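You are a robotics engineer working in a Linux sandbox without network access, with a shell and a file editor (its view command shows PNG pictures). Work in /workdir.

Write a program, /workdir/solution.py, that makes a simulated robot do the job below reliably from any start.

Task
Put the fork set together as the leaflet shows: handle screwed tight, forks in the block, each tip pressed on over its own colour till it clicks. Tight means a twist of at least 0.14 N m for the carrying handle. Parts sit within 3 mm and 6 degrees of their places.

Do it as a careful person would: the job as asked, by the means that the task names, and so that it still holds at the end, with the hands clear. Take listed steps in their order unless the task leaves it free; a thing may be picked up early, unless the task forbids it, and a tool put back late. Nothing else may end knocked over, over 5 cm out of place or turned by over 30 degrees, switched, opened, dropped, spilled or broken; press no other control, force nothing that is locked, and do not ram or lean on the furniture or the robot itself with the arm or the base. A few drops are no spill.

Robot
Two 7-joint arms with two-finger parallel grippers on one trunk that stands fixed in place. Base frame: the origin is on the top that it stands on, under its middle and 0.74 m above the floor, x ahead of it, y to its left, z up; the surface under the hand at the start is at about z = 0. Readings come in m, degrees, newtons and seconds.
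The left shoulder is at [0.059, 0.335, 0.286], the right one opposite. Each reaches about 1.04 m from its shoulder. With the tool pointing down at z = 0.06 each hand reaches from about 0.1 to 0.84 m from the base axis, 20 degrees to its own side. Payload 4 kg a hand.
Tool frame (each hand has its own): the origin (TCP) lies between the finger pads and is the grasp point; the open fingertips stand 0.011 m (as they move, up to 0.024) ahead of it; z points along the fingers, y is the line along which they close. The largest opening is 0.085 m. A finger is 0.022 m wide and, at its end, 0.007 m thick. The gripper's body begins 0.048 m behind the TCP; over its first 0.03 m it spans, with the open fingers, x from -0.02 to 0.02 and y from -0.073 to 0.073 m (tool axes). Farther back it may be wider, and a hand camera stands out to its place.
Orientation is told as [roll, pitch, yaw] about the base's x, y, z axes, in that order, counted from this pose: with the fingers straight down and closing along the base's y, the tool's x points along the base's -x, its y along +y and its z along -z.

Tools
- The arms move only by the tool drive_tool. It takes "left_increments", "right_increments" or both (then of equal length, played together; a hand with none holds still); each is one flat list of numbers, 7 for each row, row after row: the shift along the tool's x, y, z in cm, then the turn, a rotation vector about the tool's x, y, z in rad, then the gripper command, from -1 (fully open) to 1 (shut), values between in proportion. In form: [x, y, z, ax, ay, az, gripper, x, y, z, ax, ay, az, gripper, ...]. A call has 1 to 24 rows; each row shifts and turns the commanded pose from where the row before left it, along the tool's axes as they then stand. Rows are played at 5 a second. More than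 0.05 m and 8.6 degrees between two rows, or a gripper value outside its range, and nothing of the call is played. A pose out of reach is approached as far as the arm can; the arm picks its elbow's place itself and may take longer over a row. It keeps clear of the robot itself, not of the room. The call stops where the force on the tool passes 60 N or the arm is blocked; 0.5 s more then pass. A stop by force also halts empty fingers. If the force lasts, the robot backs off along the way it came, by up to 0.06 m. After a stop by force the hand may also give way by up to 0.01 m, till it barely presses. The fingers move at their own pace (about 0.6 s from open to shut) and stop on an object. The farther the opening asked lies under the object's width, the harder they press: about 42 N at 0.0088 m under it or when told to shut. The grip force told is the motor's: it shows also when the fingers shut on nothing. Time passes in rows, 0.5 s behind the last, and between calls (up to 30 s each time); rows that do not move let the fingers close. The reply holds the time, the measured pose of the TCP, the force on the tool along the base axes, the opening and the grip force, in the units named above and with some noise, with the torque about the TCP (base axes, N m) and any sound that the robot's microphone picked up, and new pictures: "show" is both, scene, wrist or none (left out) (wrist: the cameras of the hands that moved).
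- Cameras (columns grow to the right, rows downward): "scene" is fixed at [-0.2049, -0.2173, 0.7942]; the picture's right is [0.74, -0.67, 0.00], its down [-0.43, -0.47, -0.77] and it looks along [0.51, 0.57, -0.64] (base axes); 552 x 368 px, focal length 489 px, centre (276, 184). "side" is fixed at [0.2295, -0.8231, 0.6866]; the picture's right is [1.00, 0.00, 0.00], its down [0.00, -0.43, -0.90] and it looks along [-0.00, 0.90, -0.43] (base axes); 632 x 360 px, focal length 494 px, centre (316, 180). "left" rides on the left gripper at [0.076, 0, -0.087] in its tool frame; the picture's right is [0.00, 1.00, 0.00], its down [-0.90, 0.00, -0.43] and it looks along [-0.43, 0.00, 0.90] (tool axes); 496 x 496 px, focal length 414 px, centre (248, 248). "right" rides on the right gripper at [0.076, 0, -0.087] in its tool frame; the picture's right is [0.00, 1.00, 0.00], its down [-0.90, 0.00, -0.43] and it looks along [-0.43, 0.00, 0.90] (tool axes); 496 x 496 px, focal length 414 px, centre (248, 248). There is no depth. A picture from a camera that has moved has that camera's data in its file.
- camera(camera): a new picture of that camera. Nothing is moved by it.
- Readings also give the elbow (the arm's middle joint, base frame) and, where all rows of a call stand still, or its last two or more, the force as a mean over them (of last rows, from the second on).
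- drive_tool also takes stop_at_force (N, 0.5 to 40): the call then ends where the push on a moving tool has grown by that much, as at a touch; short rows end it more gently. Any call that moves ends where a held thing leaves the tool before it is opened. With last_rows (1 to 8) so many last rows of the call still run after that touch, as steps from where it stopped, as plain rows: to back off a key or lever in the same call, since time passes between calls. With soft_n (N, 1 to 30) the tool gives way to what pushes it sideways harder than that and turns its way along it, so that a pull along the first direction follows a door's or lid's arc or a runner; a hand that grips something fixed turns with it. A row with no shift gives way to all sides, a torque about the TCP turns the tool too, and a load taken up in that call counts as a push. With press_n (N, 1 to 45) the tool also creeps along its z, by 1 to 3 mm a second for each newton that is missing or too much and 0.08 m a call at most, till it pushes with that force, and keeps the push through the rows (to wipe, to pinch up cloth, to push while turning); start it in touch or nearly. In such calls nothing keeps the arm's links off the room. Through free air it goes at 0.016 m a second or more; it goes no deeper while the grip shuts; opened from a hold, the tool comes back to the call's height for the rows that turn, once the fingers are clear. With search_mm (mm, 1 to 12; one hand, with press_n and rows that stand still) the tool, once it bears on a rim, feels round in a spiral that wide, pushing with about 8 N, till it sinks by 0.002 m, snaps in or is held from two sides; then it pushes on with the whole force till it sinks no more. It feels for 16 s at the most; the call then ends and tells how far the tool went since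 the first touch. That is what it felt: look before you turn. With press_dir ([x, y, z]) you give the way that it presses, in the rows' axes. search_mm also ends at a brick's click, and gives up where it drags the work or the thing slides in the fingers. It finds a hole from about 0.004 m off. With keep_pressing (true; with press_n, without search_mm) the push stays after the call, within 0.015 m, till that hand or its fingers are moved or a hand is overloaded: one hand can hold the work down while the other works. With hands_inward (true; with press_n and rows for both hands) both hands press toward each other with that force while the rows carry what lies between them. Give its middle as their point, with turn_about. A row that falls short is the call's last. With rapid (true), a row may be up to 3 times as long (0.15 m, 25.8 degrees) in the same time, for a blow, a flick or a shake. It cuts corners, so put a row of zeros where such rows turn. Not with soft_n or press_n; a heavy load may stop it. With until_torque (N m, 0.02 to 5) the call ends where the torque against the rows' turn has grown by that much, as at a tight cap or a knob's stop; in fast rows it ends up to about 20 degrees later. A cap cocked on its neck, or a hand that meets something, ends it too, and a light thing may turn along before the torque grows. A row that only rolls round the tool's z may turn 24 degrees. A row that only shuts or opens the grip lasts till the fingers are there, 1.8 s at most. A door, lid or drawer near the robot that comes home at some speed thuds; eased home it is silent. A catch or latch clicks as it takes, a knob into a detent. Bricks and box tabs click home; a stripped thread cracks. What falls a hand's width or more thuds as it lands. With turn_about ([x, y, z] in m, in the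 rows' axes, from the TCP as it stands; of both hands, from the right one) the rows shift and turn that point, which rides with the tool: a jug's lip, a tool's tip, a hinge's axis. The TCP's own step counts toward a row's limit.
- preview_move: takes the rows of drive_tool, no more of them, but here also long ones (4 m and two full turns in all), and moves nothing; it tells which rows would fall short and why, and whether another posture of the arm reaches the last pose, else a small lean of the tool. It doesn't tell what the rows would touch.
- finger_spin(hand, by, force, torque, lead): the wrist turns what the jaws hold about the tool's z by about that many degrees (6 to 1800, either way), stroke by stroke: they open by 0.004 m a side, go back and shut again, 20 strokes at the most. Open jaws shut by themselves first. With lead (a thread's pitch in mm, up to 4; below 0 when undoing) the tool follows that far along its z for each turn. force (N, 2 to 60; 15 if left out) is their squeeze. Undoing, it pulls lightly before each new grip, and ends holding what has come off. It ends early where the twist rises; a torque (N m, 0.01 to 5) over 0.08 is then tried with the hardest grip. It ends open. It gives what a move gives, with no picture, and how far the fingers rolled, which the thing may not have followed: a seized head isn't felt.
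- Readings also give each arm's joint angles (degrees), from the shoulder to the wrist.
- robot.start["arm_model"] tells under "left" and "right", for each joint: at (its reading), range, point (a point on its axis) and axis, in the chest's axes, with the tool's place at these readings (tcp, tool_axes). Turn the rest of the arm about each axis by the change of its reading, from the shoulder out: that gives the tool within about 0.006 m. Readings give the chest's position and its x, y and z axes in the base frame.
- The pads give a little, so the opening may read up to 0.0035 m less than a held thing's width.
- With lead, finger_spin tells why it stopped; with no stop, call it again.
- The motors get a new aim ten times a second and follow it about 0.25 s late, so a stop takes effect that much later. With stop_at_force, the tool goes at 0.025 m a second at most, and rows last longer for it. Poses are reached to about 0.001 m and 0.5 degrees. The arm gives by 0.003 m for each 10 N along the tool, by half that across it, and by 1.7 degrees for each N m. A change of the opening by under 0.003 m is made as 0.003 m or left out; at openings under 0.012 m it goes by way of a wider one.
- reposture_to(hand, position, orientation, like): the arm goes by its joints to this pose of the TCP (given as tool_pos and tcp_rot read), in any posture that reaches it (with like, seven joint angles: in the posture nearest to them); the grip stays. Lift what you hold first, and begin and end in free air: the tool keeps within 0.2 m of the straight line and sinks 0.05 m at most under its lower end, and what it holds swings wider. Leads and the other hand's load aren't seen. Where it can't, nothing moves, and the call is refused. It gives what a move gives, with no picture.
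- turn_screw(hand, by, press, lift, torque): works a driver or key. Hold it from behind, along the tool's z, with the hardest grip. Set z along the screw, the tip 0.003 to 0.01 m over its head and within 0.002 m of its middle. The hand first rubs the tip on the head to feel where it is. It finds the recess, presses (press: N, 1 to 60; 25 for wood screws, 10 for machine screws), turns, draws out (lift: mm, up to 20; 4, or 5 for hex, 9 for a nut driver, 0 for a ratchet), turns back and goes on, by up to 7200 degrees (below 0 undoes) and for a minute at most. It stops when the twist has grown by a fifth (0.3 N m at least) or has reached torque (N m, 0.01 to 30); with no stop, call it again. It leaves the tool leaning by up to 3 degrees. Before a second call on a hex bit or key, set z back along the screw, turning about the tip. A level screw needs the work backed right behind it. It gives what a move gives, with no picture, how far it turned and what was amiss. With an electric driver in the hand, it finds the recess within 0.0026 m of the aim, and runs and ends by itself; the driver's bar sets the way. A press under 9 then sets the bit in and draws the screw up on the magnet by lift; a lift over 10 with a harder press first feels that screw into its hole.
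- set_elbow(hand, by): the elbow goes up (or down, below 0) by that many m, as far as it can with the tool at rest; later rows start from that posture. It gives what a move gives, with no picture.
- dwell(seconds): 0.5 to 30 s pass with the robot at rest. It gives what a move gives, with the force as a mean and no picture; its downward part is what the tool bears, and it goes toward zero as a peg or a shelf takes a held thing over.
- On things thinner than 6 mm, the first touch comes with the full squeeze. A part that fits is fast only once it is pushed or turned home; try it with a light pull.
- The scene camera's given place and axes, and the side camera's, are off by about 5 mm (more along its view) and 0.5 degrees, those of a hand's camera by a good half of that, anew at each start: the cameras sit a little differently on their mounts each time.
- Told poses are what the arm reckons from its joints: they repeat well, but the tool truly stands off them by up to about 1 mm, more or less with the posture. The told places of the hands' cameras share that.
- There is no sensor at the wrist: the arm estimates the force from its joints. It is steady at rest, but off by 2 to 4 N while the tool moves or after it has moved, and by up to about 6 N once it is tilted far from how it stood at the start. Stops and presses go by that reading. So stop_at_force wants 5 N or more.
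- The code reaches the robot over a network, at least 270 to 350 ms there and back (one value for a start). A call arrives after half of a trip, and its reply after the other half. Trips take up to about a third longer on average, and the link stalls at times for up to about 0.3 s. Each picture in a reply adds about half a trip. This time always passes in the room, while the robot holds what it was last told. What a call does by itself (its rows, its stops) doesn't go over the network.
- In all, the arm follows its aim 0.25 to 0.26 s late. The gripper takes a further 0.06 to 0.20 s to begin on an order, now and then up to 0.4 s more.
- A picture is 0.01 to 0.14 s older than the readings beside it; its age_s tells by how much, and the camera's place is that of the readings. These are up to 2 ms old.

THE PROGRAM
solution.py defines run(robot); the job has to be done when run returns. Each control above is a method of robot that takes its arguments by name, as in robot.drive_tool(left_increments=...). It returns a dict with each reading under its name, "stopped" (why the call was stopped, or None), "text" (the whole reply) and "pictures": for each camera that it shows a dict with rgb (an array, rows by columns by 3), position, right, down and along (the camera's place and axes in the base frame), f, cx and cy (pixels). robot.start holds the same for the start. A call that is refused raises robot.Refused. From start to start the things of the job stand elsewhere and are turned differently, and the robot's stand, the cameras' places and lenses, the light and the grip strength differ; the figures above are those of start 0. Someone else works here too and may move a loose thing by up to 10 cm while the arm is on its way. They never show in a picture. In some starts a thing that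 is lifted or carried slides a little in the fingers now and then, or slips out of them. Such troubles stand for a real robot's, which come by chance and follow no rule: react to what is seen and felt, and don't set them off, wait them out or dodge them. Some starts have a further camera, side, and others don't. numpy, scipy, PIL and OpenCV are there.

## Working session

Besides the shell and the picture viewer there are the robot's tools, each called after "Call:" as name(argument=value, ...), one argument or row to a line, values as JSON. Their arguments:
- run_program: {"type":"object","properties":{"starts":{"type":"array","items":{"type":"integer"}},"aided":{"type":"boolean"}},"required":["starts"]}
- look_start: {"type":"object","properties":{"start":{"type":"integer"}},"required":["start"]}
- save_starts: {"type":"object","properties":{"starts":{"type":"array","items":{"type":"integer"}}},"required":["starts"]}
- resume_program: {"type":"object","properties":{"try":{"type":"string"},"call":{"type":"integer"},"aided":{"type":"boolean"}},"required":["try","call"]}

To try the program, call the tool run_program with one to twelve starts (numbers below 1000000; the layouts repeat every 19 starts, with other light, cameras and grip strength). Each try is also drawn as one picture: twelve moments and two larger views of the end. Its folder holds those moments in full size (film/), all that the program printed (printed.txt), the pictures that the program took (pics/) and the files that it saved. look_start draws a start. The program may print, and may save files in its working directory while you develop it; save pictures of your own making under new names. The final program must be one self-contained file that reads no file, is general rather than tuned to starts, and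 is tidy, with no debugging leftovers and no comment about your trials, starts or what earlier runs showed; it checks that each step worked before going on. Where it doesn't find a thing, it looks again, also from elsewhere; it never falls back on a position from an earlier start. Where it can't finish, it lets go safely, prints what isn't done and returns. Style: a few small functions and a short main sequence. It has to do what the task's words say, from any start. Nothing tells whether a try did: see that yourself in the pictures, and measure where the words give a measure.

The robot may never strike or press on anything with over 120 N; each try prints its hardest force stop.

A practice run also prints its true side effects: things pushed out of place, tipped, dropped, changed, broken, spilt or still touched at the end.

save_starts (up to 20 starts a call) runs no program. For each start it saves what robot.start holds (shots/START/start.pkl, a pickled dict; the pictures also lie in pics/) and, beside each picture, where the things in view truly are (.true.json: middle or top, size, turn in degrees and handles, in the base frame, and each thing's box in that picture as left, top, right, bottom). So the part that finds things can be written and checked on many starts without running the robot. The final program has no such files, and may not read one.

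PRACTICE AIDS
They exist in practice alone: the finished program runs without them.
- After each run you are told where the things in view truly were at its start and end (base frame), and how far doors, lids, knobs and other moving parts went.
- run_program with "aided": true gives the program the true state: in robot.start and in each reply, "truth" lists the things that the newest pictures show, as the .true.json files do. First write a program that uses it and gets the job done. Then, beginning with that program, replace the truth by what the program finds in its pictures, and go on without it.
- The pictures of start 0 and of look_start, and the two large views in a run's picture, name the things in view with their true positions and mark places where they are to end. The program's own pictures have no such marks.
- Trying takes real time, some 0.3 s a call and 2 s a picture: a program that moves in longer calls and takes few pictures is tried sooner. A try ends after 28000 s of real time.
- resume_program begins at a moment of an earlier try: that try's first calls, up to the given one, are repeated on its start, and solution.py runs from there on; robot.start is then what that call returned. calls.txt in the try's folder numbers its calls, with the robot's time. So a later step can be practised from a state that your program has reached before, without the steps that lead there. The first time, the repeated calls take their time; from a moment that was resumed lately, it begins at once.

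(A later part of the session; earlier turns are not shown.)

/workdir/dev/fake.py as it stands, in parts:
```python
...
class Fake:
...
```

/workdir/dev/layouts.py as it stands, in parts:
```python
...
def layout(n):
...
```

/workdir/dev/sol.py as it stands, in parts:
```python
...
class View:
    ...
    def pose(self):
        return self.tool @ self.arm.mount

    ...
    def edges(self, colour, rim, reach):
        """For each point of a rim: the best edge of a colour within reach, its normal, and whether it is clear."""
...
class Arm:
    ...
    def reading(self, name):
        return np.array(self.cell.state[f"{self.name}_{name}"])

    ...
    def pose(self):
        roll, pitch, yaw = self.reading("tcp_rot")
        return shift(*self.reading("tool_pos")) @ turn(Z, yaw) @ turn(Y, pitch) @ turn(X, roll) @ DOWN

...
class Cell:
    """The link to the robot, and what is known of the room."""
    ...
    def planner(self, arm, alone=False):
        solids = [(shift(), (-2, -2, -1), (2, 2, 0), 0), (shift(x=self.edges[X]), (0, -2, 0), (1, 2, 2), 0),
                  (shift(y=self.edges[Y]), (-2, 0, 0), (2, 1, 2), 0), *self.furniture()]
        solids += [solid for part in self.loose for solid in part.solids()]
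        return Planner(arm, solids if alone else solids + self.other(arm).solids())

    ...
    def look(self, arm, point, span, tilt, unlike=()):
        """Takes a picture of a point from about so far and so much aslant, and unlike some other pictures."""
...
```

```bash
cd /workdir; cat src/b_see.py
```

```text
# ---------------------------------------------------------------- the things of the job

class Piece:
    """A round piece of one colour, given by rings (height, radius) in millimetres."""

    def __init__(self, colour, *rings):
        heights, radii = np.array(rings).T / 1000
        self.colour, self.radius, self.bottom, self.top = colour, radii.max(), heights.min(), heights.max()
        self.hull = carry(turn(Z, range(0, 360, 15)), shift(radii, 0, heights)[:, :3, 3]).reshape(-1, 3)
        self.axis = np.outer(np.linspace(self.bottom, self.top, 9), (0, 0, 1))


@dataclass(eq=False)
class Part:
    name: str
    pieces: list        # the one that is gripped comes first
    grips: tuple        # heights on its axis, leans of the tool from it and depths in the jaws, the best first
    lead: float         # how far it sinks into its place
    pose: np.ndarray    # as a kind: as it is laid out, at the origin

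    @property
    def width(self):
        return 2 * self.pieces[0].radius

    @property
    def radius(self):
        return max(piece.radius for piece in self.pieces)

    @property
    def top(self):
        return max(piece.top for piece in self.pieces)

    @property
    def is_long(self):
        return len(self.pieces) > 1

    @property
    def heading(self):
        return turn(Z, bearing(self.pose[Y, Z], self.pose[X, Z]))

    @property
    def middle(self):
        return carry(self.pose, self.pieces[0].axis).mean(0)

    def at(self, pose):
        return replace(self, pose=pose)

    def centred(self, pose):
        return self.at(pose @ shift(*-self.pieces[0].axis.mean(0)))

    def solids(self):
        return [rod(self.pose, piece.radius, piece.bottom, piece.top) for piece in self.pieces]

    def spheres(self):
        return np.vstack([np.insert(carry(self.pose, piece.axis), 3, piece.radius, axis=1) for piece in self.pieces])


HANDLE = Part("handle", [Piece("metal", (15, 5), (86, 5)), Piece("wood", (86, 8), (90, 16), (106, 16), (110, 11)),
                         Piece("metal", (0, 16), (4, 16), (15, 7))],
              ((0.05,), (80, 70, 90, 100), (0.013, 0.016, 0.019)), 0.008, shift(-0.05, 0, 0.016) @ turn(Y, 90))
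FORK = Part("fork", [Piece("walnut", (0, 6.8), (85, 6.8)), Piece("steel", (-22, 2.5), (-14, 4), (0, 4)),
                     Piece("steel", (85, 3.2), (93, 3.2)), Piece("steel", (-128, 1.8), (-22, 1.8))],
            ((0.05, 0.035, 0.065, 0.02), (70, 60, 80, 90, 100), (0.01, 0.014, 0.019, 0.021, 0.025)), 0.128,
            shift(-0.0425, 0, 0.03) @ turn(Y, 90))
TIPS = {colour: Part(colour + " tip", [Piece(colour, (0, 8.5), (14, 8.5), (18, 7))],
                     ((0.009, 0.012), (0, 7, 15, 22, 30, 45, 60, 75, 90), (0.018, 0.021)), 0.007, shift())
        for colour in ("red", "yellow", "green", "blue", "white", "purple")}

# The block's frame lies at the foot of its stud, with y along the row of holes.
BLOCK_HEIGHT = 0.15
HOLES = np.array([0.131, 0.093, 0.055, -0.055, -0.093, -0.131])
DOTS = shift(-0.023, HOLES)[:, :3, 3]
BLOCK = [((-0.034, -0.15, -0.15), (0.022, 0.15, 0)), ((-0.058, -0.16, -0.15), (0.046, 0.16, -0.138))]
LEAFLET_WIDTH, LEAFLET_LENGTH, LEAFLET_LEAN = 0.42, 0.306, 30


# ---------------------------------------------------------------- pictures

# Ranges of hue and of saturation, in logarithms of red and blue over green.
COLOURS = {"red": (-20, 15, 0.35, 9), "yellow": (-100, -70, 0.5, 9), "green": (-165, -120, 0.35, 9),
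           "blue": (110, 170, 0.22, 9), "purple": (40, 90, 0.2, 9), "table": (-175, -112, 0.085, 0.33),
           "wood": (-75, -15, 0.17, 0.8), "walnut": (-46, -10, 0.15, 0.7)}
TABLE_TINT = np.array([-0.135, -0.088])


def sample(image, pixels):
    return cv2.remap(np.float32(image), np.float32(pixels), None, cv2.INTER_LINEAR, borderMode=cv2.BORDER_REPLICATE)


class View:
    """A picture from a hand's camera, sorted into colours."""

    def __init__(self, picture, arm):
        self.arm, self.tool, self.focal = arm, arm.pose, picture["f"]
        self.centre = np.array([picture["cx"], picture["cy"]]) - 0.5
        smooth = cv2.GaussianBlur(picture["rgb"].astype(np.float32), (0, 0), 1.0) + 2
        light, tint, self.size = smooth[..., 1], np.log(smooth[..., ::2] / smooth[..., 1:2]), smooth.shape[:2]
        in_sight = self.beside_fingers(arm.reading("finger_gap"))
        red, blue = np.moveaxis(tint - self.colour_cast(tint, ~in_sight & (light >= np.median(light[~in_sight]))), -1, 0)
        hue, strength = bearing(blue, red), np.hypot(red, blue)
        self.masks = {name: (a < hue) & (hue < b) & (c <= strength) & (strength < d)
                      for name, (a, b, c, d) in COLOURS.items()}
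        self.masks.update(open=in_sight, white=(strength < 0.09) & (light > 40),
                          steel=np.hypot(red, blue - 0.04) < 0.11, metal=in_sight & ~self.masks["table"])
        self.shades = np.float16(np.sqrt(smooth[..., 1:2]) * np.dstack([np.full_like(red, 0.8), red, blue]))

    @property
    def pose(self):
        return self.tool @ self.arm.mount

    def colour_cast(self, tint, fingers):
        """The camera's tint of a neutral grey: roughly from the fingers, then finely from the table."""
        rough = np.median(tint[fingers], axis=0)
        table = (np.abs(tint - rough - TABLE_TINT) < (0.07, 0.1)).all(2)
        if table.mean() > 0.2:
            self.arm.casts.append(np.median(tint[table], axis=0) - TABLE_TINT)
        return np.median(self.arm.casts or [rough], axis=0)

    def beside_fingers(self, gap):
        mask = np.ones(self.size, np.uint8)
        for (low, high, *_), side in product(finger_boxes(gap), (1, -1)):
            corners = self.project(carry(self.tool, lattice(low, high, 1) * (1, side, 1)))
            cv2.fillConvexPoly(mask, cv2.convexHull(np.clip(corners, -9999, 9999).astype(np.int32)), 0)
        return mask > 0

    def since(self, earlier):
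        """What is new since an earlier picture from the same place, as if it lay on bare table."""
        pixels = np.moveaxis(np.indices(self.size)[::-1], 0, -1)
        before = sample(earlier.shades, earlier.project(self.cast(pixels, 0)))
        before *= np.median(self.shades[..., 0] / before[..., 0])
        changed = ndimage.binary_opening(norm(self.shades - before, axis=2) > 1.1, np.ones((4, 4)))
        news = copy(self)
        news.masks = {name: mask & changed for name, mask in self.masks.items()}
        news.masks.update(open=self.masks["open"], table=self.masks["open"], steel=self.masks["steel"])
        return news

    def project(self, points):
        local = carry(inv(self.pose), points)
        return local[..., :2] / np.maximum(local[..., 2:], 1e-3) * self.focal + self.centre

    def cast(self, pixels, height):
        """Where the rays through pixels meet a level plane."""
        rays = np.insert((pixels - self.centre) / self.focal, 2, 1, axis=-1) @ self.pose[:3, :3].T
        return self.pose[:3, 3] + rays * (height - self.pose[Z, 3]) / np.minimum(rays[..., 2:], -0.05)

    def scale(self, points):
        """Pixels to the metre at some points."""
        return self.focal / np.maximum(carry(inv(self.pose), points)[..., Z], 1e-3)

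    def shows(self, colour, points):
        column, row = np.moveaxis(np.clip(self.project(points) + 1.5, 0, self.size[0] + 1).astype(int), -1, 0)
        return np.pad(self.masks[colour], 1)[row, column]

    def faces(self, part):
        return self.shows("open", part.middle[None])[0]

    def depth(self, colour):
        """How many pixels deep each pixel lies in a colour; below zero outside it."""
        mask = self.masks[colour].astype(np.uint8)
        inner, outer = (cv2.distanceTransform(side, cv2.DIST_L2, 5).clip(0.5, 500) for side in (mask, 1 - mask))
        return cv2.GaussianBlur(inner - outer, (0, 0), 0.7)

    def rim(self, points, count=60):
        """Evenly spaced points round the outline of a convex body."""
        hull = cv2.convexHull(self.project(points).astype(np.float32), returnPoints=False).ravel()
        loop = points[np.r_[hull, hull[0]]]
        run = np.r_[0, np.cumsum(norm(np.diff(self.project(loop), axis=0), axis=1))]
        return np.stack([np.interp(np.linspace(0, run[-1], count, False), run, side) for side in loop.T], 1)

    def edges(self, colour, rim, reach):
        """For each point of a rim: the best edge of a colour within reach, its normal, and whether it is clear."""
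        pixels = self.project(rim)
        normals = (np.roll(pixels, -1, 0) - np.roll(pixels, 1, 0))[:, ::-1] * (1, -1)
        normals /= norm(normals, axis=1, keepdims=True) + 1e-9
        probes = pixels[:, None] + normals[:, None] * np.arange(-reach - 3, reach + 3.1, 0.5)[:, None]
        shades, inside = sample(self.shades, probes), sample(self.masks[colour], probes)
        leaving = (inside[:, :-12] + inside[:, 3:-9] - inside[:, 9:-3] - inside[:, 12:]).clip(0) / 2
        contrast = norm(shades[:, 7:-5] - shades[:, 5:-7], axis=2)
        best = np.arange(len(rim)), (contrast * (leaving + 0.1)).argmax(1)
        return probes[:, 6:][best], normals, leaving[best] > 0.2

    def blobs(self, colour, ground, height, sizes):
        """The middles (pixels) of roundish patches of a colour and a size that lie on a ground."""
        depth = self.depth(colour)
        _, labels, boxes, middles = cv2.connectedComponentsWithStats((depth > 0).astype(np.uint8))
        widths = 2 * np.sqrt(boxes[:, 4] / np.pi)
        size = widths / self.scale(self.cast(middles, height))
        for label in np.flatnonzero((sizes[0] < size) & (size < sizes[1])):
            ring = self.cast(middles[label] + turn(Z, range(0, 360, 15))[:, :2, X] * (0.65 * widths[label] + 2), height)
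            if (depth[labels == label].max() > 0.3 * widths[label] and self.shows("open", ring).all()
                    and self.shows(ground, ring).mean() > 0.45):
                yield middles[label]


LEVEL, LIFTED, FREE = (0.004, 0.004, 0, 0, 0, 0.05), (0.004, 0.004, 0.004, 0, 0, 0.3), (0.005, 0.005, 0.01, 0.1, 0.1, 0.1)


def fit(views, part, slack, reaches=(14, 7, 4, 4)):
    """Moves a part onto its outline in the pictures, by about the slack along and about the base's axes."""
    for reach in reaches:
        pivot, rows = shift(*part.middle), []
        trials = pivot @ np.array([nudge(step) for step in np.diag(slack) / 100]) @ inv(pivot)
        for piece, view in product(part.pieces[:3], views):
            rim = view.rim(carry(part.pose, piece.hull), 80 if piece is part.pieces[0] else 30)
            edges, normals, clear = view.edges(piece.colour, rim, reach)
            moves = np.sum(([edges, *view.project(carry(trials, rim))] - view.project(rim)) * normals, axis=2)
            rows.append(np.vstack([clear, moves])[:, view.shows("open", rim)])
        clear, misses, *slopes = np.hstack(rows)
        slopes, left = 100 * np.array(slopes), misses
        for scale in np.geomspace(reach, reach / 6, 6):
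            weighted = slopes * (clear + 0.3) / (1 + (left / scale) ** 2)
            step = np.linalg.solve(weighted @ slopes.T + 3 * np.eye(6), weighted @ misses)
            left = misses - step @ slopes
        part = part.at(pivot @ nudge(step * slack) @ inv(pivot) @ part.pose)
    return part


def agreement(view, part):
    """The share of a part's outline that runs along edges in a picture."""
    rim = view.rim(carry(part.pose, part.pieces[0].hull))
    misses = norm(view.edges(part.pieces[0].colour, rim, 8)[0] - view.project(rim), axis=1)
    in_sight = view.shows("open", rim)
    return np.sum(in_sight * np.exp(-(misses / 1.5) ** 2)) / max(in_sight.sum(), 15)


def likeness(view, part):
    """How well the colours on and beside a part agree with a picture (up to 1), for one pose or many."""
    shares = []
    for piece in part.pieces:
        axis = carry(part.pose, piece.axis[1:-1])
        side = np.cross(part.pose[..., None, :3, Z], axis - view.pose[:3, 3])
        side *= (piece.radius + 0.004) / norm(side, axis=-1, keepdims=True)
        alone = view.shows(piece.colour, axis) * (1 - view.shows(piece.colour, np.stack([axis + side, axis - side])).mean(0))
        shares.append(np.where(view.shows("open", axis), alone, 0.3).mean(-1))
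    return (np.mean(shares, axis=0) + np.min(shares[:2], axis=0)) / 2


def support(views, part):
    """A part's likeness to the better half of the pictures that face it."""
    scores = sorted(likeness(view, part) for view in views if view.faces(part))
    return np.mean(scores[(len(scores) - 1) // 2:] or [0])


def spot_long(view, part):
    """The parts of this long kind that lie in a picture."""
    depth, found = view.depth(part.pieces[0].colour), []
    ridge = np.argwhere((depth > 1) & (depth > ndimage.maximum_filter(depth, 5) - 0.7))
    seeds = view.cast(ridge[:, ::-1], part.middle[Z])
    seeds = seeds[np.abs(2 * depth[tuple(ridge.T)] / view.scale(seeds) / part.width - 0.9) < 0.55]
    seeds = seeds[np.unique(np.round(seeds / 0.004), axis=0, return_index=True)[1]]
    poses = (shift(*seeds.T[:2])[:, None] @ turn(Z, range(0, 360, 3)) @ part.pose).reshape(-1, 4, 4)
    for piece in part.pieces[1::-1]:
        poses = poses[view.shows(piece.colour, carry(poses, piece.axis[3:7:3])).any(1)]
    scores = likeness(view, part.at(poses))
    while len(scores) and scores.max() > 0.6:
        found.append(part.at(poses[scores.argmax()]))
        scores[distance(carry(poses, [(0, 0, 0.02), (0, 0, 0.07)]), *found[-1].solids()[0]).max(1) < 0.012] = 0
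    return found


def spot(view, part):
    if part.is_long:
        return spot_long(view, part)
    blobs = view.blobs(part.pieces[0].colour, "table", 0.009, (0.011, 0.032))
    return [part.at(shift(*view.cast(middle, 0.009)[:2])) for middle in blobs]


def find(views, kind):
    """The loose parts of one kind in some pictures, the surest first."""
    parts = [fit([other for other in views if other is view or other.faces(part)], part, LEVEL, (7, 4, 4))
             for view in views for part in spot(view, kind)]
    found = []
    for part in sorted(parts, key=lambda part: -support(views, part)):
        if support(views, part) > 0.55 and all(distance([part.middle], *other.solids()[0]) > 0.005 for other in found):
            found.append(part)
    return found


def triangulate(views, part, eye):
    """A part that was spotted from an eye, moved along that line of sight and tipped to suit other pictures."""
    nearer, pitch = combinations(np.arange(-0.1, 0.25, 0.006), range(-60, 61, 4) if part.is_long else [0])
    middles = part.middle + np.outer(nearer, eye - part.middle)
    poses = shift(*middles.T) @ part.heading @ turn(Y, pitch) @ inv(part.heading) @ shift(*-part.middle) @ part.pose
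    scores = sum(likeness(view, part.at(poses)) for view in views)
    best = np.flatnonzero(scores > scores.max() - 0.05)
    return part.at(poses[best[len(best) // 2]])


def settle(views, part):
    """A long part as it lies in some close pictures: level on the table or on the rack, or else aslant."""
    aslant = fit(views, part, FREE)
    level = [fit(views, part.centred(shift(*aslant.middle[:2], height) @ aslant.heading @ turn(Y, 90)), LEVEL)
             for height in (part.radius, FORK.middle[Z])]
    return max([*level, aslant], key=lambda guess: np.mean([agreement(view, guess) for view in views]) + 0.04 * (guess in level))


def hollowness(view, face):
    """How clearly a picture shows a hole in a tip's end; below zero if it shows none."""
    sight, circle = view.pose[:3, 3] - face[:3, 3], turn(Z, range(0, 360, 30))[:, :3, X]
    inner, outer = sample(view.shades[..., 0], view.project(carry(face, [0.002 * circle, 0.0058 * circle]))) ** 2
    darkness = 1 - np.percentile(inner, 25) / np.median(outer)
    return max(sight @ face[:3, Z] / norm(sight) - 0.2, 0) * np.clip(darkness - 0.15, -0.15, 0.2)


def orient(views, tip):
    """A tip as it rests in some close pictures: upright, upside down or on its side."""
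    def score(guess):
        outline = [agreement(view, fit([view], guess, (0.002, 0.002, 0.002, 0, 0, 0), [4])) for view in views]
        ends = [hollowness(view, guess.pose @ DOWN) - max(hollowness(view, guess.pose @ shift(z=0.018)), 0) for view in views]
        return np.mean(outline) + np.sum(ends)

    rests = shift(*tip.middle) @ [shift(), DOWN, *turn(Z, range(0, 360, 30)) @ turn(Y, 90)]
    return max((fit(views, tip.centred(rest), LIFTED, (10, 5, 4)) for rest in rests), key=score)


def see_dots(views):
    """Each sighting of a coloured dot on the block's top: its picture, colour and pixel."""
    return [(view, colour, middle) for view, colour in product(views, TIPS)
            for middle in view.blobs(colour, "wood", BLOCK_HEIGHT, (0.0125, 0.019))]


def find_block(views):
    """The block's rough pose and the colours of its dots from left to right, or None."""
    dots, places = see_dots(views), {}
    for colour in TIPS:
        seen = np.array([view.cast(pixel, BLOCK_HEIGHT) for view, name, pixel in dots if name == colour])
        if not len(seen):
            return None
        places[colour] = seen[norm(seen[:, None] - seen, axis=2).sum(1).argmin()]
    colours = sorted(places, key=lambda colour: -places[colour][Y])
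    places = np.array([places[colour] for colour in colours])
    x, y, _ = HOLES @ places
    pose = shift(*places.mean(0)) @ turn(Z, bearing(-x, y)) @ shift(-DOTS[0, X])
    return (pose, colours) if np.abs(carry(pose, DOTS) - places).max() < 0.012 else None


def calibrate(arm, views, block, colours):
    """Finds where a hand's pictures put the block, and the first time how its camera sits; tells whether they agree."""
    views, places = [view for view in views if view.arm is arm], dict(zip(colours, DOTS[:, None]))
    dots = [(view.tool, places[colour], pixel) for view, colour, pixel in see_dots(views)
            if norm(view.cast(pixel, BLOCK_HEIGHT) - carry(block, places[colour])) < 0.014]
    if len(dots) < 12:
        return False
    lens, (tools, points, pixels) = views[0], map(np.array, zip(*dots))
    slack = np.array([[0.02, 0.02, 0, 0, 0, 0.1], [0.002, 0.002, 0.004, 0.005, 0.005, 0.005]])
    slack[1] *= arm.block is None

    def poses(step):
        return block @ nudge(step[:6] * slack[0]), arm.mount @ nudge(step[6:] * slack[1])

    def misses(step):
        pose, mount = poses(step)
        local = carry(inv(tools @ mount) @ pose, points)[:, 0]
        return np.r_[(local[:, :2] / local[:, 2:] * lens.focal + lens.centre - pixels).ravel(), 0.5 * step]

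    result = least_squares(misses, np.zeros(12), loss="soft_l1")
    if np.median(np.abs(result.fun[:-12])) > 1.2:
        return False
    arm.block, arm.mount = poses(result.x)
    return True


class Floor:
    """A map of where bare table has been seen."""
    GRAIN, CORNER = 0.003, np.array([-0.1, -0.9])

    def __init__(self, views=()):
        self.points = np.insert(np.stack(np.indices((400, 700)), -1) * self.GRAIN + self.CORNER, 2, 0, axis=-1)
        self.bare, self.clear = np.zeros(self.points.shape[:2], bool), None
        for view in views:
            self.add(view)

    def add(self, view):
        self.bare |= ndimage.binary_opening(view.shows("table", self.points) & view.shows("open", self.points),
                                            np.ones((4, 4)))
        self.clear = cv2.distanceTransform(self.bare.astype(np.uint8), cv2.DIST_L2, 5) * self.GRAIN

    def room(self, points):
        """How far the table is bare round the spots under some points."""
        cells = np.moveaxis((points[..., :2] - self.CORNER) / self.GRAIN, -1, 0)
        return ndimage.map_coordinates(self.clear, cells, order=0)

    def extent(self):
        """How far the table is sure to reach along x and y."""
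        last = np.array([np.flatnonzero(self.bare.sum(axis) > 50).max(initial=0) for axis in (Y, X)])
        return self.CORNER + self.GRAIN * last - 0.012

    def leaflets(self):
        """The poses of the middles of the leaflets' front edges, from their footprints along the back wall."""
        rows, columns = (np.indices((161, 161)) - 80) * self.GRAIN
        strip = np.abs(self.extent()[X] - self.points[:, 0, X] - 0.23) < 0.12
        yaws, scores, found = np.arange(-15, 16), [], []
        for cos, sin in turn(Z, yaws)[:, :2, X]:
            x, y = rows * cos + columns * sin, np.abs(columns * cos - rows * sin)
            outside = np.where(x < 0.15, np.maximum(-x, y - LEAFLET_WIDTH / 2), 1)
            kernel = np.where(outside < 0, -1.0, outside < 0.01)
            scores.append(cv2.filter2D(self.bare.astype(np.float32), -1, kernel)[strip] / np.sum(kernel > 0))
        scores = np.array(scores)
        while scores.max(initial=0) > 0.32:
            yaw, row, column = np.unravel_index(scores.argmax(), scores.shape)
            found.append(shift(*self.points[strip][row, column]) @ turn(Z, yaws[yaw]))
            scores[..., max(column - 150, 0):column + 150] = 0
        return found
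```

```bash
cd /workdir; ls dev; cat dev/build.sh dev/t_paths.py dev/plan_test.py dev/replay.py dev/t_regrip.py dev/s_drop.py dev/odd.py dev/hook.py
```

```text
base0.py
build.sh
calls.py
data.py
dry.py
e1.py
e2.py
e3.py
e4.py
e5.py
e6.py
e7.py
ed.py
fake.py
fallen.py
hook.py
kin0.py
layouts.py
leaflets.json
m1.py
m2.py
m3.py
m4.py
m5.py
masks.py
mont.py
odd.py
plan_test.py
pt.sh
replay.py
s_drop.py
s_hand.py
s_hover.py
s_ref.py
sol.py
sol_old.py
story.py
stuck.py
summ.py
summ.txt
summ2.py
t1.py
t_agree.py
t_calib.py
t_calib_dump.py
t_find.py
t_floor.py
t_hover.py
t_leaf.py
t_map.py
t_noway.py
t_orient.py
t_paths.py
t_regrip.py
t_repost.py
t_repost2.py
t_search.py
t_since.py
t_survey.py
why.py
x0.py
#!/bin/bash
# dev/build.sh [scenario.py]  -> solution.py with dev hook;  dev/build.sh final -> clean
cd /workdir; cat src/?_*.py > dev/sol.py
if [ "$1" = final ]; then cp dev/sol.py solution.py; else cat dev/sol.py dev/hook.py $1 > solution.py; fi
import sys,traceback; sys.path[:0]=['/workdir/dev']
import plan_test as P, numpy as np, pickle
S=P.S
old=S.Planner.paths; stat=[]
def paths(pl,a,b):
    n=0
    for p in old(pl,a,b):
        if not n: stat.append(1)
        n+=1; yield p
    if not n: stat.append(0)
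S.Planner.paths=paths
a=int(sys.argv[1]); S.RANDOM=np.random.default_rng(a); P.test(a%19,180*(a//19%2)); print(a,'paths failed',len(stat)-sum(stat))
import sys,time,traceback; sys.path[:0]=['/workdir/dev']
import sol as S, fake, numpy as np
from layouts import layout
from sol import shift,turn,Y,Z
np.set_printoptions(precision=0,suppress=True,linewidth=200)
def setup(n,flip=0):
    L=layout(n); r=fake.Fake(n); c=S.Cell(r); b=L['block']
    c.block=shift(b[0]+.006,b[1],.15); c.colours=list(S.TIPS); c.edges=b+(.335,.505); c.floor.bare[:]=True; c.floor.clear=c.floor.bare*1.
    for a in c.arms: a.block=c.block
    feet=[shift(*l[:2])@turn(Z,l[2]+90)@shift(-.0965) for l in (L['leaflet'],[b[0]+.235,b[1]-.655,-90])]
    c.fixtures=[]
    for foot in feet:
      for side in (0,1):
        ridge = foot @ turn(Y, 30) @ shift(z=.306) @ turn(Y, -side * 30); c.fixtures.append((ridge,(0,-.21,-.306),(.05,.21,0),0))
    c.loose=[S.FORK.at(shift(*t['centre'])@turn(Z,t['yaw']+90)@turn(Y,90)@shift(z=.0175)) for t in L['forks']]
    t=L['handle']; c.loose.append(S.HANDLE.at(shift(*t['centre'])@turn(Z,t['yaw']+flip)@turn(Y,90)@shift(z=-.055)))
    c.loose+=[S.TIPS[k].at(shift(*p[:2])) for k,p in L['tips'].items()]
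    return r,c
S.Cell.snap=lambda s,a:None
S.fit=lambda v,p,*a:p
S.likeness=S.agreement=lambda *a:1
def test(n,flip):
    r,c=setup(n,flip); t0=time.time(); out=[]
    for a in c.arms: c.park(a)
    for _,kind,place,fasten in S.steps(c.colours):
        part=S.laid_out(c,kind); stage='take'; r.width={h:kind.width for h in r.width}
        try:
            arm,pl=S.pick_up(c,part,place); held=arm.held; lean=np.degrees(np.arctan2(held.pose[0,2],-held.pose[2,2])); roll=np.degrees(np.arcsin(arm.pose[2,1])); stage='set'
            if pl is None: stage='lay'; out.append('SHIFT'); S.lay_down(c,arm,place)
            else: S.insert(c,arm,place)
            az=np.degrees(np.arctan2(arm.pose[1,2],arm.pose[0,2])); stage='over'; c.fitted.append(kind.at(place))
            S.over(c,kind.at(place),*((.055,(.046,.003)) if kind is S.HANDLE else (0,(.059,.029))))
            out.append(f'{kind.name[0]}:{arm.name[0].upper()}{lean:.0f}'+(f'/{roll:.0f}@{az:.0f}' if 'tip' not in kind.name else ''))
        except S.Trouble as e:
            out.append(f'{kind.name[0]}:FAIL({stage} {str(e)[-12:]})'); c.fitted.append(kind.at(place))
            for a in c.arms: a.held=None
    print(n,' '.join(out),f'| t={r.t:.0f} rep={r.rep} lim={r.worst:.0f} cpu={time.time()-t0:.0f}',flush=True)
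S.print=lambda *a:None
if __name__=='__main__':
    for a in sys.argv[1:]: test(int(a)%19,180*(int(a)//19))
# the cell as the survey of a logged run leaves it, on the kinematic stand-in
import sys; sys.path[:0]=['/workdir/dev']
import sol as S, data, fake, numpy as np
def cell(run,call=None):
    c,V,L=data.views(run,S); sv=[v for v in V if 'survey' in v.stack]
    scan,close=S.scan,S.close_ups
    def _scan(c,t):
        vs=[v for v in sv if 'scan' in v.stack]
        for v in vs: c.floor.add(v); c.edges=np.maximum(c.edges,c.floor.extent()-.012)
        return vs
    S.scan=_scan; S.close_ups=lambda c,a,*r:[v for v in sv if 'close_ups' in v.stack and v.arm is a]
    try: S.survey(c)
    finally: S.scan,S.close_ups=scan,close
    c.robot=r=fake.Fake(int(run.split('start')[1])%19); r.K={h:fake.Kin(L[0][3],h) for h in r.K}
    goto(c,L,call or sv[-1].n); return c,V,L
def goto(c,L,n):
    st=[l[3] for l in L if l[0]<=n and 'left_tool_pos' in l[3]][-1]
    for h in c.robot.q: c.robot.q[h]=np.array(st[h+'_joint angles'],float)
    c.state=c.robot.reply()
NAMES={'handle':('carrying handle',.055),'fork':('dipping fork',-.0175),**{c+' tip':(c+' fork tip',.009) for c in S.TIPS}}
def missing(c,V):
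    T=data.truths([v for v in V if 'survey' in v.stack]); names={n:k for k,(n,_) in NAMES.items()}
    hit=lambda t,p:p.name==names[t['name']] and S.norm(S.carry(p.pose,[(0,0,NAMES[p.name][1])])[0]-t['centre'])<.01
    T=[t for t in T if t['name'] in names]
    return [t for t in T if not any(hit(t,p) for p in c.loose)],[p for p in c.loose if not any(hit(t,p) for t in T)]
# fallen parts at random poses: how many grips till they are in place (kinematic stand-in)
import sys,time; sys.path[:0]=['/workdir/dev']
from replay import *
from sol import shift,turn,X,Y,Z,DOWN
def trial(c,rng,k,how):
    st=list(S.steps(c.colours)); _,kind,place,_=st[k]; c.fitted=[s[1].at(s[2]) for s in st[:k]]; c.loose=list(c.all)
    for s in st[:k+1]: c.loose.remove(S.laid_out(c,s[1]))
    c.robot.width={h:kind.width for h in c.robot.width}; rad=max(p.radius for p in kind.pieces); mid=kind.pieces[0].axis.mean(0)
    while True:
        x,y=c.block[:2,3]+rng.uniform((-.28,-.3),(.25,.35)); part=kind.at(shift(x,y,rad if how==90 else .009)@turn(Z,rng.uniform(0,360))@turn(Y,how)@shift(*-mid)); sp=part.spheres()
        if (c.floor.room(sp)>sp[:,3]).all(): break
    out=f'{k:2} {kind.name[-4:]}{how} ({x-c.block[0,3]:.2f},{y-c.block[1,3]:.2f},{S.bearing(part.pose[1,2],part.pose[0,2]):.0f})'
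    for n in range(5):
        try:
            arm,pl=S.pick_up(c,part,place); real=S.inv(shift(z=-.02)@arm.pose@shift(z=.02))@part.pose
            out+=f' {arm.name[0]}{S.bearing(arm.held.pose[0,2],-arm.held.pose[2,2]):.0f}'
            if pl is not None:
                try: S.insert(c,arm,place); S.clear_hands(c); return n,out
                except S.Trouble as e: out+='!NOWAY'
            S.lay_down(c,arm,place); p=part.at(arm.pose@shift(z=.05)@real); up=p.pose[2,2]; how=90 if abs(up)<.7 else 0 if up>0 else 180
            part=kind.at(shift(*p.middle[:2],rad if how==90 else .009)@p.heading@turn(Y,how)@shift(*-mid)); out+=f'>({part.middle[0]:.2f},{part.middle[1]:.2f},{how})'; S.clear_hands(c)
        except S.Trouble as e: out+=' '+str(e); break
    for a in c.arms: a.held=None
    S.clear_hands(c); return 9,out
run=sys.argv[1]; c,V,L=cell(run); c.all=list(c.loose); del V
S.Cell.snap=lambda s,a:None; S.fit=lambda v,p,*a:p; S.likeness=S.agreement=lambda *a:1
rng=np.random.default_rng(int(run.split('start')[1])+int(sys.argv[2])); res=[]; t0=time.time()
for k,how in [(0,90),*[(int(k),90) for k in rng.integers(1,7,3)],*[(int(k),h) for k,h in zip(rng.integers(7,13,4),(90,90,180,180))]]:
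    n,out=trial(c,rng,k,how); res.append(n)
    if n>1 or '!' in out: print(run,out,flush=True)
print(run,res,f'{time.time()-t0:.0f}s')
_DROPS = {'left': 0}
@_wrap(Arm, 'run')
def _arun(old, arm, legs):
    if arm.held and _DROPS['left'] and 'insert' in [f.name for f in _tb.extract_stack()]:
        _DROPS['left'] -= 1; k = int(_DROPS['rng'].integers(1, len(legs)))
        old(arm, legs[:k]); arm.jaws(arm.held.width + 0.012 if arm.held.name != 'handle' else 0.04); arm.jaws(0)
        print(_tag(), 'DROPPED', arm.held.name, arm.pose[:3, 3].round(2)); return False
    return old(arm, legs)
def _scenario(robot):
    _DROPS['rng'] = np.random.default_rng(int(robot.start['pictures']['scene']['rgb'].sum()))
    cell = Cell(robot); survey(cell); st = list(steps(cell.colours))
    for k in (0, 1, 4, 9, 10):
        _DROPS['left'] = 1; print('STEP', st[k][0], install(cell, *st[k][1:]))
    clear_hands(cell)
# print only the unusual lines of dbg.txt
import sys,re,glob,numpy as np
import os
for d in sorted(d for d in glob.glob(f'/workdir/runs/{sys.argv[1]}*') if os.path.exists(d+'/dbg.txt')):
    print('==',d.split('/')[-1]); last=''; nb=0
    for l in open(d+'/dbg.txt'):
        l=l.rstrip(); nums=lambda s:np.array([float(x) for x in re.findall(r'-?\d+\.?\d*',s)])
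        if 'fetched' in l: last=l; continue
        if ' hover ' in l:
            last=''; v=nums(l.split('like')[1])
            if v[0]+v[1]>.9 and v[2]<5 and ('err' not in l or np.abs(nums(l.split('err')[1])[:3]).max()<(4 if 'fork' in l else 2)): continue
        elif l.startswith('    insert') and abs(nums(l)[0])<4: continue
        elif ' touch ' in l and ('None' in l or abs(nums(l)[-1])<2.5): continue
        elif ' block ' in l and 'True' in l: continue
        elif 'SURVEY 13' in l and l.count('array')==2: continue
        elif 'HEARD snap' in l or 'the twist at' in l or not l.strip() or l.startswith('  File') or 'Traceback' in l: continue
        if last and 'The fork set' not in l: print(last)
        last=''
        print(re.sub(r'  +',' ',l).replace('; the commanded pose is now the measured one','').replace('install/','')[:170])


# ================================================================ DEV HOOK
import pickle as _pk, time as _tm, traceback as _tb, sys as _sys
np.set_printoptions(precision=4, suppress=True, linewidth=190)
_LOG = []
class _Proxy:
    def __init__(s, robot):
        s._r = robot; s.start = robot.start; s.Refused = robot.Refused; s.n = 0
        if 'arm_model' not in s.start: s.start['arm_model'] = _pk.load(open('/workdir/shots/0/start.pkl', 'rb'))['arm_model']
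        s._keep('start', {}, robot.start)
    def _keep(s, name, k, r):
        r = dict(r); r['pictures'] = {c: {a: b for a, b in p.items() if a != 'rgb'} for c, p in (r.get('pictures') or {}).items()}
        stack = '/'.join(f.name for f in _tb.extract_stack() if f.name[0] not in '<_' and f.filename == __file__ and f.name not in ('run', 'call', 'play', 'f'))
        _LOG.append((s.n, name, k, r, stack))
    def __getattr__(s, name):
        def f(**k):
            s.n += 1
            try: r = getattr(s._r, name)(**k)
            except s.Refused as e: print(f'  [{s.n}] REFUSED', name, e); raise
            s._keep(name, k, r)
            if r.get('stopped') and 'as much as was asked' not in r['stopped'] or r.get('heard'):
                print(f'  [{s.n} t={r.get("t")}] {_LOG[-1][4]} STOP', r.get('stopped'), 'HEARD', r.get('heard'))
            return r
        return f
def _wrap(owner, name):
    def deco(g):
        old = owner[name] if isinstance(owner, dict) else getattr(owner, name)
        def _new(*a, **k): return g(old, *a, **k)
        if isinstance(owner, dict): owner[name] = _new
        else: setattr(owner, name, _new)
    return deco
@_wrap(Arm, 'follow')
def _follow(old, arm, poses, *a, **k):
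    way = [arm.pose]
    for p in poses: way += line(way[-1], p)
    q = arm.trace(arm.angles, way)[-1]; ok = old(arm, poses, *a, **k)
    d = norm(arm.frames(q)[2][:3, 3] - arm.frames(arm.angles)[2][:3, 3]); e = norm(step_between(arm.pose, poses[-1])[:3])
    if ok and (d > 0.03 or e > 0.007) and 'touch/go' not in _LOG[-1][4]: print(f'  [{len(_LOG)-1}] DEVIATES {_LOG[-1][4]} elbow {d*1e3:.0f} tcp {e*1e3:.1f}', q.round(), arm.angles.round())
    return ok
_NAMES = {'handle': ('carrying handle', .055), 'fork': ('dipping fork', -.0175), **{c + ' tip': (c + ' fork tip', .009) for c in TIPS}}
def _truth(part):
    tr = next((l[3].get('truth') for l in _LOG[::-1] if l[1] == 'camera'), None)
    name, z = _NAMES[part.name]; c = carry(part.pose, [(0, 0, z)])[0]
    ts = [t for t in tr or [] if t['name'] == name]
    return (min(ts, key=lambda t: norm(t['centre'] - c)), c) if ts else (None, c)
def _tag(cell=None): return f'[{len(_LOG)-1} t={next(l[3]["t"] for l in _LOG[::-1] if "t" in l[3]):.0f}]'
def _err(p):
    t, c = _truth(p)
    return f"{p.name} {c.round(3)} tilt {np.degrees(np.arccos(np.clip(p.pose[2, 2], -1, 1))):.0f}" + (f" err {((c - t['centre']) * 1e3).round(1)} tilt {t['tilt']}" if t else '')
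@_wrap(globals(), 'fit')
def _fit(old, views, *a, **k):
    p = old(views, *a, **k)
    if _sys._getframe(2).f_code.co_name == 'pick_up' and views[0]: print(_tag(), 'hover', _err(p), f'like {likeness(views[0], p):.2f} ag {agreement(views[0], p):.2f} moved {norm(p.middle - a[0].middle) * 1e3:.1f}')
    return p
@_wrap(globals(), 'pick_up')
def _pick(old, cell, *a, **k):
    arm, place = old(cell, *a, **k); held = arm.held
    print(_tag(), 'fetched', held.name, arm.name, 'lean', round(np.degrees(np.arctan2(held.pose[0, 2], -held.pose[2, 2]))), 'roll', round(np.degrees(np.arcsin(arm.pose[2, 1]))), 'gap', arm.reading('finger_gap'))
    return arm, place
@_wrap(globals(), 'examine')
def _examine(old, cell, view, part):
    p = old(cell, view, part); print(_tag(), 'EXAMINE', part.name, part.middle.round(3), '->', p and _err(p)); return p
@_wrap(globals(), 'touch')
def _touch(old, cell, part, *a):
    h = old(cell, part, *a); print(_tag(), 'touch', part.name, h and round(h * 1e3, 1)); return h
@_wrap(globals(), 'calibrate')
def _calib(old, arm, *a):
    ok = old(arm, *a); print(_tag(), 'block', arm.name, ok, ok and arm.block[:3, 3]); return ok
@_wrap(globals(), 'survey')
def _survey(old, cell):
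    old(cell); print(_tag(), 'SURVEY', len(cell.loose), [(f[0][:2, 3] - cell.block[:2, 3]).round(2) for f in cell.fixtures[::2]])
@_wrap(Arm, 'feel')
def _feel(old, arm, pose, *a):
    left = old(arm, pose, *a); who = _sys._getframe(2).f_code.co_name
    if who in ('insert', 'lay_down'): print('   ', who, round(left * 1e3 - 8, 1))
    return left
@_wrap(Planner, 'choose')
def _choose(old, pl, *a):
    try: return old(pl, *a)
    except Trouble: print(_tag(), 'NOWAY', pl.arm.name, '/'.join(f.name for f in _tb.extract_stack()[-7:] if f.name[0] != '_')); raise
@_wrap(globals(), 'clear_hands')
def _clear(old, *a):
    _pk.dump(_LOG, open('log.pkl', 'wb')); old(*a)
_run = run
def run(robot):
    t0 = _tm.process_time(); _LOG.clear(); out = _sys.stdout
    if type(robot).__name__ != 'Fake': _sys.stdout = open('dbg.txt', 'w', buffering=1)
    try:
        globals().get('_scenario', _run)(_Proxy(robot))
    except Exception:
        print(_tb.format_exc())
    print('cpu', round(_tm.process_time() - t0), 'MB', __import__('resource').getrusage(0).ru_maxrss // 1024, 'calls', len(_LOG), 'pics', sum(l[1] == 'camera' for l in _LOG))
    _pk.dump(_LOG, open('log.pkl', 'wb'))
    _sys.stdout = out
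```

```bash
cd /workdir; dev/build.sh; cat dev/fake.py dev/layouts.py dev/t_survey.py dev/dry.py dev/data.py; export OMP_NUM_THREADS=1; time (echo 16 35 18 14 | xargs -n1 -P2 python dev/t_paths.py)
```

```text
# kinematic stand-in for the robot (pinv tracking on the exact chain)
import warnings; warnings.filterwarnings("ignore","Gimbal")
import pickle, numpy as np, sys
sys.path.insert(0,'/workdir/dev')
exec(open('/workdir/dev/base0.py').read()); exec(open('/workdir/dev/kin0.py').read())
class Fake:
    fake=True
    class Refused(Exception): pass
    def __init__(s,n):
        s.start=pickle.load(open(f'/workdir/shots/{n}/start.pkl','rb')); s.K={h:Kin(s.start,h) for h in('left','right')}
        s.q={h:np.array(s.start[h+'_joint angles'],float) for h in s.K}; s.gap={h:.085 for h in s.K}; s.t=0; s.worst=99; s.width={h:0 for h in s.K}; s.rep=0
    def reply(s):
        r=dict(stopped=None,t=round(s.t,1),text='')
        for h,k in s.K.items():
            p,R,_,_=k.fk(s.q[h]); r[h+'_tool_pos']=list(p); r[h+'_tcp_rot']=list(Rot.from_matrix(R@DOWN).as_euler('xyz',degrees=True)); r[h+'_joint angles']=list(s.q[h]); r[h+'_finger_gap']=max(s.gap[h],s.width[h]); r[h+'_gripper_force']=0; r[h+'_wrist_force']=[0,0,0]
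        return r
    def drive_tool(s,**k):
        for h in s.K:
            if h+'_increments' not in k: continue
            rows=np.reshape(k[h+'_increments'],(-1,7)); assert len(rows)<=24
            p1,R1=s.K[h].fk(s.q[h])[:2]
            for row in rows:
                assert np.linalg.norm(row[:3])<=5 and np.degrees(np.linalg.norm(row[3:6]))<=8.6 and -1<=row[6]<=1,row
                p1=p1+R1@row[:3]/100; R1=R1@Rot.from_rotvec(row[3:6]).as_matrix(); s.gap[h]=(1-row[6])*.0425
                for g in (.5,1,1):
                    p,R,P,A=s.K[h].fk(s.q[h]); e=np.r_[p1-p,Rot.from_matrix(R1@R.T).as_rotvec()]*g
                    J=np.r_[np.cross(A,p-P).T,A.T]; s.q[h]=s.q[h]+np.degrees(J.T@np.linalg.solve(J@J.T+1e-6*np.eye(6),e))
                s.worst=min(s.worst,s.K[h].margin(s.q[h])); s.t+=max(.2,np.linalg.norm(row[:3])/2.5 if 'stop_at_force' in k else 0)
        s.t+=.9; return s.reply()
    def reposture_to(s,hand,position,orientation,like):
        s.t+=1+np.abs(s.q[hand]-like).max()/20; s.q[hand]=np.array(like); s.rep+=1; return s.reply()
    def camera(s,camera):
        s.t+=.4; p=dict(s.start['pictures'][camera]); p['rgb']=np.zeros((496,496,3),np.uint8)+np.uint8([80,90,80]); return dict(pictures={camera:p})
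# true layouts for the offline planner test
import json,glob,pickle,numpy as np
def layout(n):
    th={}
    for f in glob.glob(f'/workdir/shots/{n}/pics/*.true.json'):
        for t in json.load(open(f))['things']: th[(t['name'],tuple(t['centre']))]=t
    T=list(th.values()); get=lambda name:[t for t in T if t['name']==name]
    b=np.array(get('fork block')[0]['centre'][:2]) if get('fork block') else np.array(get('small shallot')[0]['centre'][:2])+(-.021,.343) if get('small shallot') else np.array([.3,.235])
    known=json.load(open('/workdir/dev/leaflets.json'))
    l=[*get('leaflet')[0]['centre'][:2],get('leaflet')[0]['yaw']] if get('leaflet') else known.get(str(n),[b[0]+.215,b[1]+.26,-90])
    return dict(block=b,leaflet=l,forks=get('dipping fork'),handle=get('carrying handle')[0],tips={t['name'].split()[0]:t['centre'] for t in T if 'fork tip' in t['name']})
import sys; sys.path[:0]=['/workdir/dev']
from replay import *
import cv2
for run in sys.argv[1:]:
    c,V,L=cell(run); T=data.truths([v for v in V if 'survey' in v.stack]); b=next(t for t in T if t['name']=='fork block')['centre']; B=S.shift(b[0]+.006,b[1],.15)
    H=S.shift(0,S.HOLES)[:,:3,3]; e=[(S.carry(a.block,H)-S.carry(B,H))*1e3 for a in c.arms]
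    l=next(t for t in T if t['name']=='leaflet' and t['centre'][1]>b[1]); F=S.shift(*l['centre'][:2])@S.turn(2,l['yaw']+90)@S.shift(-.0965)
    fs=c.floor.leaflets(); d=min((S.step_between(F,f) for f in fs),key=S.norm); m,x=missing(c,V)
    print(f'{run:14}','hole err',[round(float(S.norm(k[:,:2],axis=1).max()),1) for k in e],'z',[round(float(k[0,2]),1) for k in e],'leaf',len(fs),(d[[0,1,5]]*(1e3,1e3,57.3)).round(),np.round(getattr(c.floor,'dbg',0),2),'edge',((c.edges-b[:2])*1e3).round(),[t['name'] for t in m],[p.name for p in x])
import sys,os; sys.path[:0]=['/workdir/dev','/workdir']; import fake, solution; os.chdir('/tmp'); solution.run(fake.Fake(int(sys.argv[1])))
import pickle,glob,cv2,numpy as np,sys
sys.path[:0]=['/workdir/dev']
np.set_printoptions(precision=3,suppress=True,linewidth=190)
def load(run):
    """[(call no, hand, picture, state, truth, stack)], log"""
    d=glob.glob(f'/workdir/runs/{run}')[0]; L=pickle.load(open(d+'/log.pkl','rb'))
    files=sorted([f for f in glob.glob(d+'/pics/*.png') if '/000_' not in f],key=lambda f:int(f.split('/')[-1].split('_')[0])); out=[]; st=None
    for n,name,k,r,stack in L:
        if name=='camera':
            p=dict(r['pictures'][k['camera']]); f=files[len(out)]; assert k['camera'] in f
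            p['rgb']=cv2.imread(f)[:,:,::-1].copy(); p['file']=f; out.append((n,k['camera'],p,st,r.get('truth'),stack))
        elif 'left_tool_pos' in r: st=r
    return out,L
def grid(ims,cols,size,out='/workdir/view/a.jpg'):
    ims=[cv2.resize(i,(size,int(size*i.shape[0]/i.shape[1])),interpolation=cv2.INTER_AREA if size<i.shape[1] else cv2.INTER_CUBIC) for i in ims]
    while len(ims)%cols: ims.append(ims[0]*0)
    cv2.imwrite(out,np.vstack([np.hstack(ims[i:i+cols]) for i in range(0,len(ims),cols)])[:,:,::-1],[1,92])
def views(run,S):
    D,L=load(run)
    class R: start=L[0][3]
    c=S.Cell(R); V=[]
    for n,h,p,st,tr,stack in D:
        c.state=st; v=S.View(p,c.arms[h=='right']); v.rgb=p['rgb']; v.truth=tr; v.stack=stack; v.n=n; v.file=p['file']; V.append(v)
    return c,V,L
def truths(V):
    return list({(t['name'],tuple(t['centre'])):t for v in V for t in v.truth or []}.values())
def ready(run,S):
    """views with calibrated mounts"""
    c,V,L=views(run,S); c.block,c.colours=S.find_block([v for v in V if 'survey' in v.stack])
    for a in c.arms: S.calibrate(a,[v for v in V if 'survey' in v.stack or 'measure' in v.stack],c.block,c.colours)
    return c,V,L
def draw(S,v,parts,at,half=60,size=360,gain=True):
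    """crop round a point with outlines"""
    cx,cy=v.project(np.array([at]))[0]; k=size/(2*half)
    M=np.array([[k,0,size/2-k*cx],[0,k,size/2-k*cy]]); im=cv2.warpAffine(v.rgb,M,(size,size),flags=cv2.INTER_CUBIC)
    if gain: im=np.clip((im/255.)**0.7*300,0,255).astype(np.uint8)
    for p,col in zip(parts,[(255,255,0),(0,255,255),(255,0,255)]*20):
        for h in [q.hull for q in p.pieces]:
            for x,y in v.project(v.rim(S.carry(p.pose,h),50))@M[:,:2].T+M[:,2]: cv2.circle(im,(int(round(x)),int(round(y))),1,col,-1)
    return im
16 h:L-80/-0@-120 f:L-70/10@-120 f:L-70/20@-120 f:L-70/20@-130 f:L-60/20@10 f:L-60/20@-0 f:L80/-30@-0 r:L0 y:R-7 g:L-7 b:R0 w:R-15 p:L-7 | t=539 rep=18 lim=9 cpu=87
16 paths failed 5
16 h:L-80/-10@-120 f:L-70/10@-120 f:L-70/20@-120 f:L-70/20@-130 f:L-60/20@10 f:L-60/20@-0 f:L80/-30@-0 r:L0 y:R-7 g:L-7 b:R0 w:R-15 p:L-7 | t=532 rep=16 lim=6 cpu=87
35 paths failed 5
18 h:R-80/0@120 f:L-70/-10@-90 f:L-70/-10@-70 f:L-60/-10@-70 f:L-70/30@50 f:L-70/-0@40 f:L70/-10@40 r:L-7 y:R-30 g:R15 b:R0 w:R0 p:R30 | t=567 rep=26 lim=6 cpu=62
18 paths failed 0
14 h:R80/0@130 f:L-70/-10@-90 f:L-70/-10@-70 f:L-70/-10@-60 f:L-70/-10@50 f:L-70/0@50 f:L-70/0@40 r:R22 y:R15 g:R22 b:L-7 w:R15 p:R0 | t=624 rep=36 lim=8 cpu=66
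14 paths failed 0
real	2m34.993s
user	5m2.130s
sys	0m0.534s
```

```bash
cd /workdir; cat > dev/t_first.py <<'E'
# the first moves of the survey, for all layouts: do they plan, and how near does the arm come to the true walls
import sys; sys.path[:0]=['/workdir/dev']
import sol as S, fake, numpy as np
from layouts import layout
np.set_printoptions(precision=2,suppress=True,linewidth=200)
for n in map(int,sys.argv[1:]):
    r=fake.Fake(n); c=S.Cell(r); b=layout(n%19)['block']; out=[]
    pl=c.planner(c.arms[0]); p0=c.arms[0].pose[:3,3]; el=c.arms[0].reading('elbow')
    room=pl.room(pl.start[None]).min()
    c.snap=lambda a:None
    for x in (.22,.46):
        try: c.look(c.arms[0],(x,min(.28,c.edges[1]-.05),0),.46,0); out.append(c.arms[0].pose[:3,3])
        except S.Trouble as e: out.append(str(e))
    print(n,'hand',p0,'elbow',el,'edges',c.edges,'wall',b+(.34,.51),'room %.3f'%room,*out,flush=True)
E
export OMP_NUM_THREADS=1; time (seq 0 18 | xargs -n10 -P2 python dev/t_first.py)
```

```text
0 hand [0.36 0.46 0.42] elbow [0.07 0.34 0.71] edges [0.65 0.44] wall [0.69 0.79] room -0.070 [0.3  0.31 0.35] [0.44 0.24 0.35]
10 hand [0.42 0.18 0.36] elbow [0.15 0.33 0.7 ] edges [0.62 0.44] wall [0.74 0.45] room 0.027 [0.26 0.3  0.35] [0.42 0.3  0.35]
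1 hand [0.39 0.52 0.39] elbow [0.13 0.34 0.7 ] edges [0.59 0.44] wall [0.69 0.8 ] room -0.070 [0.3  0.31 0.35] [0.44 0.24 0.35]
11 hand [0.35 0.52 0.37] elbow [0.09 0.34 0.71] edges [0.58 0.44] wall [0.69 0.75] room -0.070 [0.3  0.31 0.35] [0.44 0.24 0.35]
2 hand [0.17 0.66 0.39] elbow [0.08 0.36 0.7 ] edges [0.57 0.43] wall [0.69 0.8 ] room -0.070 [0.3  0.31 0.35] [0.44 0.24 0.35]
12 hand [0.29 0.24 0.44] elbow [0.   0.36 0.7 ] edges [0.57 0.43] wall [0.74 0.45] room -0.005 [0.26 0.3  0.35] [0.42 0.3  0.35]
3 hand [0.32 0.2  0.4 ] elbow [0.05 0.35 0.71] edges [0.66 0.43] wall [0.74 0.45] room 0.008 [0.26 0.21 0.35] [0.42 0.3  0.35]
13 hand [0.34 0.16 0.38] elbow [0.08 0.33 0.71] edges [0.54 0.44] wall [0.74 0.45] room 0.026 [0.26 0.3  0.35] [0.42 0.3  0.35]
4 hand [0.37 0.27 0.35] elbow [0.07 0.34 0.71] edges [0.57 0.44] wall [0.74 0.55] room 0.022 [0.26 0.3  0.35] [0.42 0.3  0.35]
14 hand [0.37 0.4  0.43] elbow [0.07 0.34 0.71] edges [0.58 0.44] wall [0.69 0.74] room -0.031 [0.3  0.31 0.35] [0.44 0.24 0.35]
5 hand [0.39 0.24 0.35] elbow [0.1  0.35 0.7 ] edges [0.59 0.44] wall [0.74 0.45] room 0.007 [0.26 0.3  0.35] [0.42 0.3  0.35]
15 hand [0.37 0.51 0.35] elbow [0.11 0.34 0.7 ] edges [0.58 0.44] wall [0.74 0.84] room -0.070 [0.3  0.31 0.35] [0.44 0.24 0.35]
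6 hand [0.35 0.3  0.41] elbow [0.05 0.2  0.69] edges [0.57 0.43] wall [0.74 0.45] room 0.050 [0.3  0.31 0.35] [0.44 0.24 0.35]
16 hand [0.31 0.21 0.41] elbow [0.03 0.35 0.7 ] edges [0.55 0.43] wall [0.64 0.45] room 0.005 [0.26 0.3  0.35] [0.42 0.3  0.35]
7 hand [0.17 0.66 0.37] elbow [0.08 0.36 0.7 ] edges [0.58 0.43] wall [0.74 0.84] room -0.070 [0.3  0.31 0.35] [0.44 0.24 0.35]
17 hand [0.3  0.23 0.41] elbow [0.02 0.36 0.7 ] edges [0.57 0.43] wall [0.74 0.45] room -0.006 [0.26 0.3  0.35] [0.42 0.3  0.35]
8 hand [0.36 0.55 0.41] elbow [0.12 0.35 0.7 ] edges [0.57 0.44] wall [0.74 0.84] room -0.070 [0.3  0.31 0.35] [0.44 0.24 0.35]
18 hand [0.34 0.53 0.36] elbow [0.09 0.35 0.7 ] edges [0.58 0.44] wall [0.64 0.74] room -0.070 [0.3  0.31 0.35] [0.44 0.24 0.35]
9 hand [0.44 0.32 0.34] elbow [0.23 0.09 0.59] edges [0.64 0.43] wall [0.74 0.45] room 0.018 [0.27 0.31 0.35] [0.43 0.25 0.35]
real	0m2.288s
user	0m3.868s
sys	0m0.207s
```

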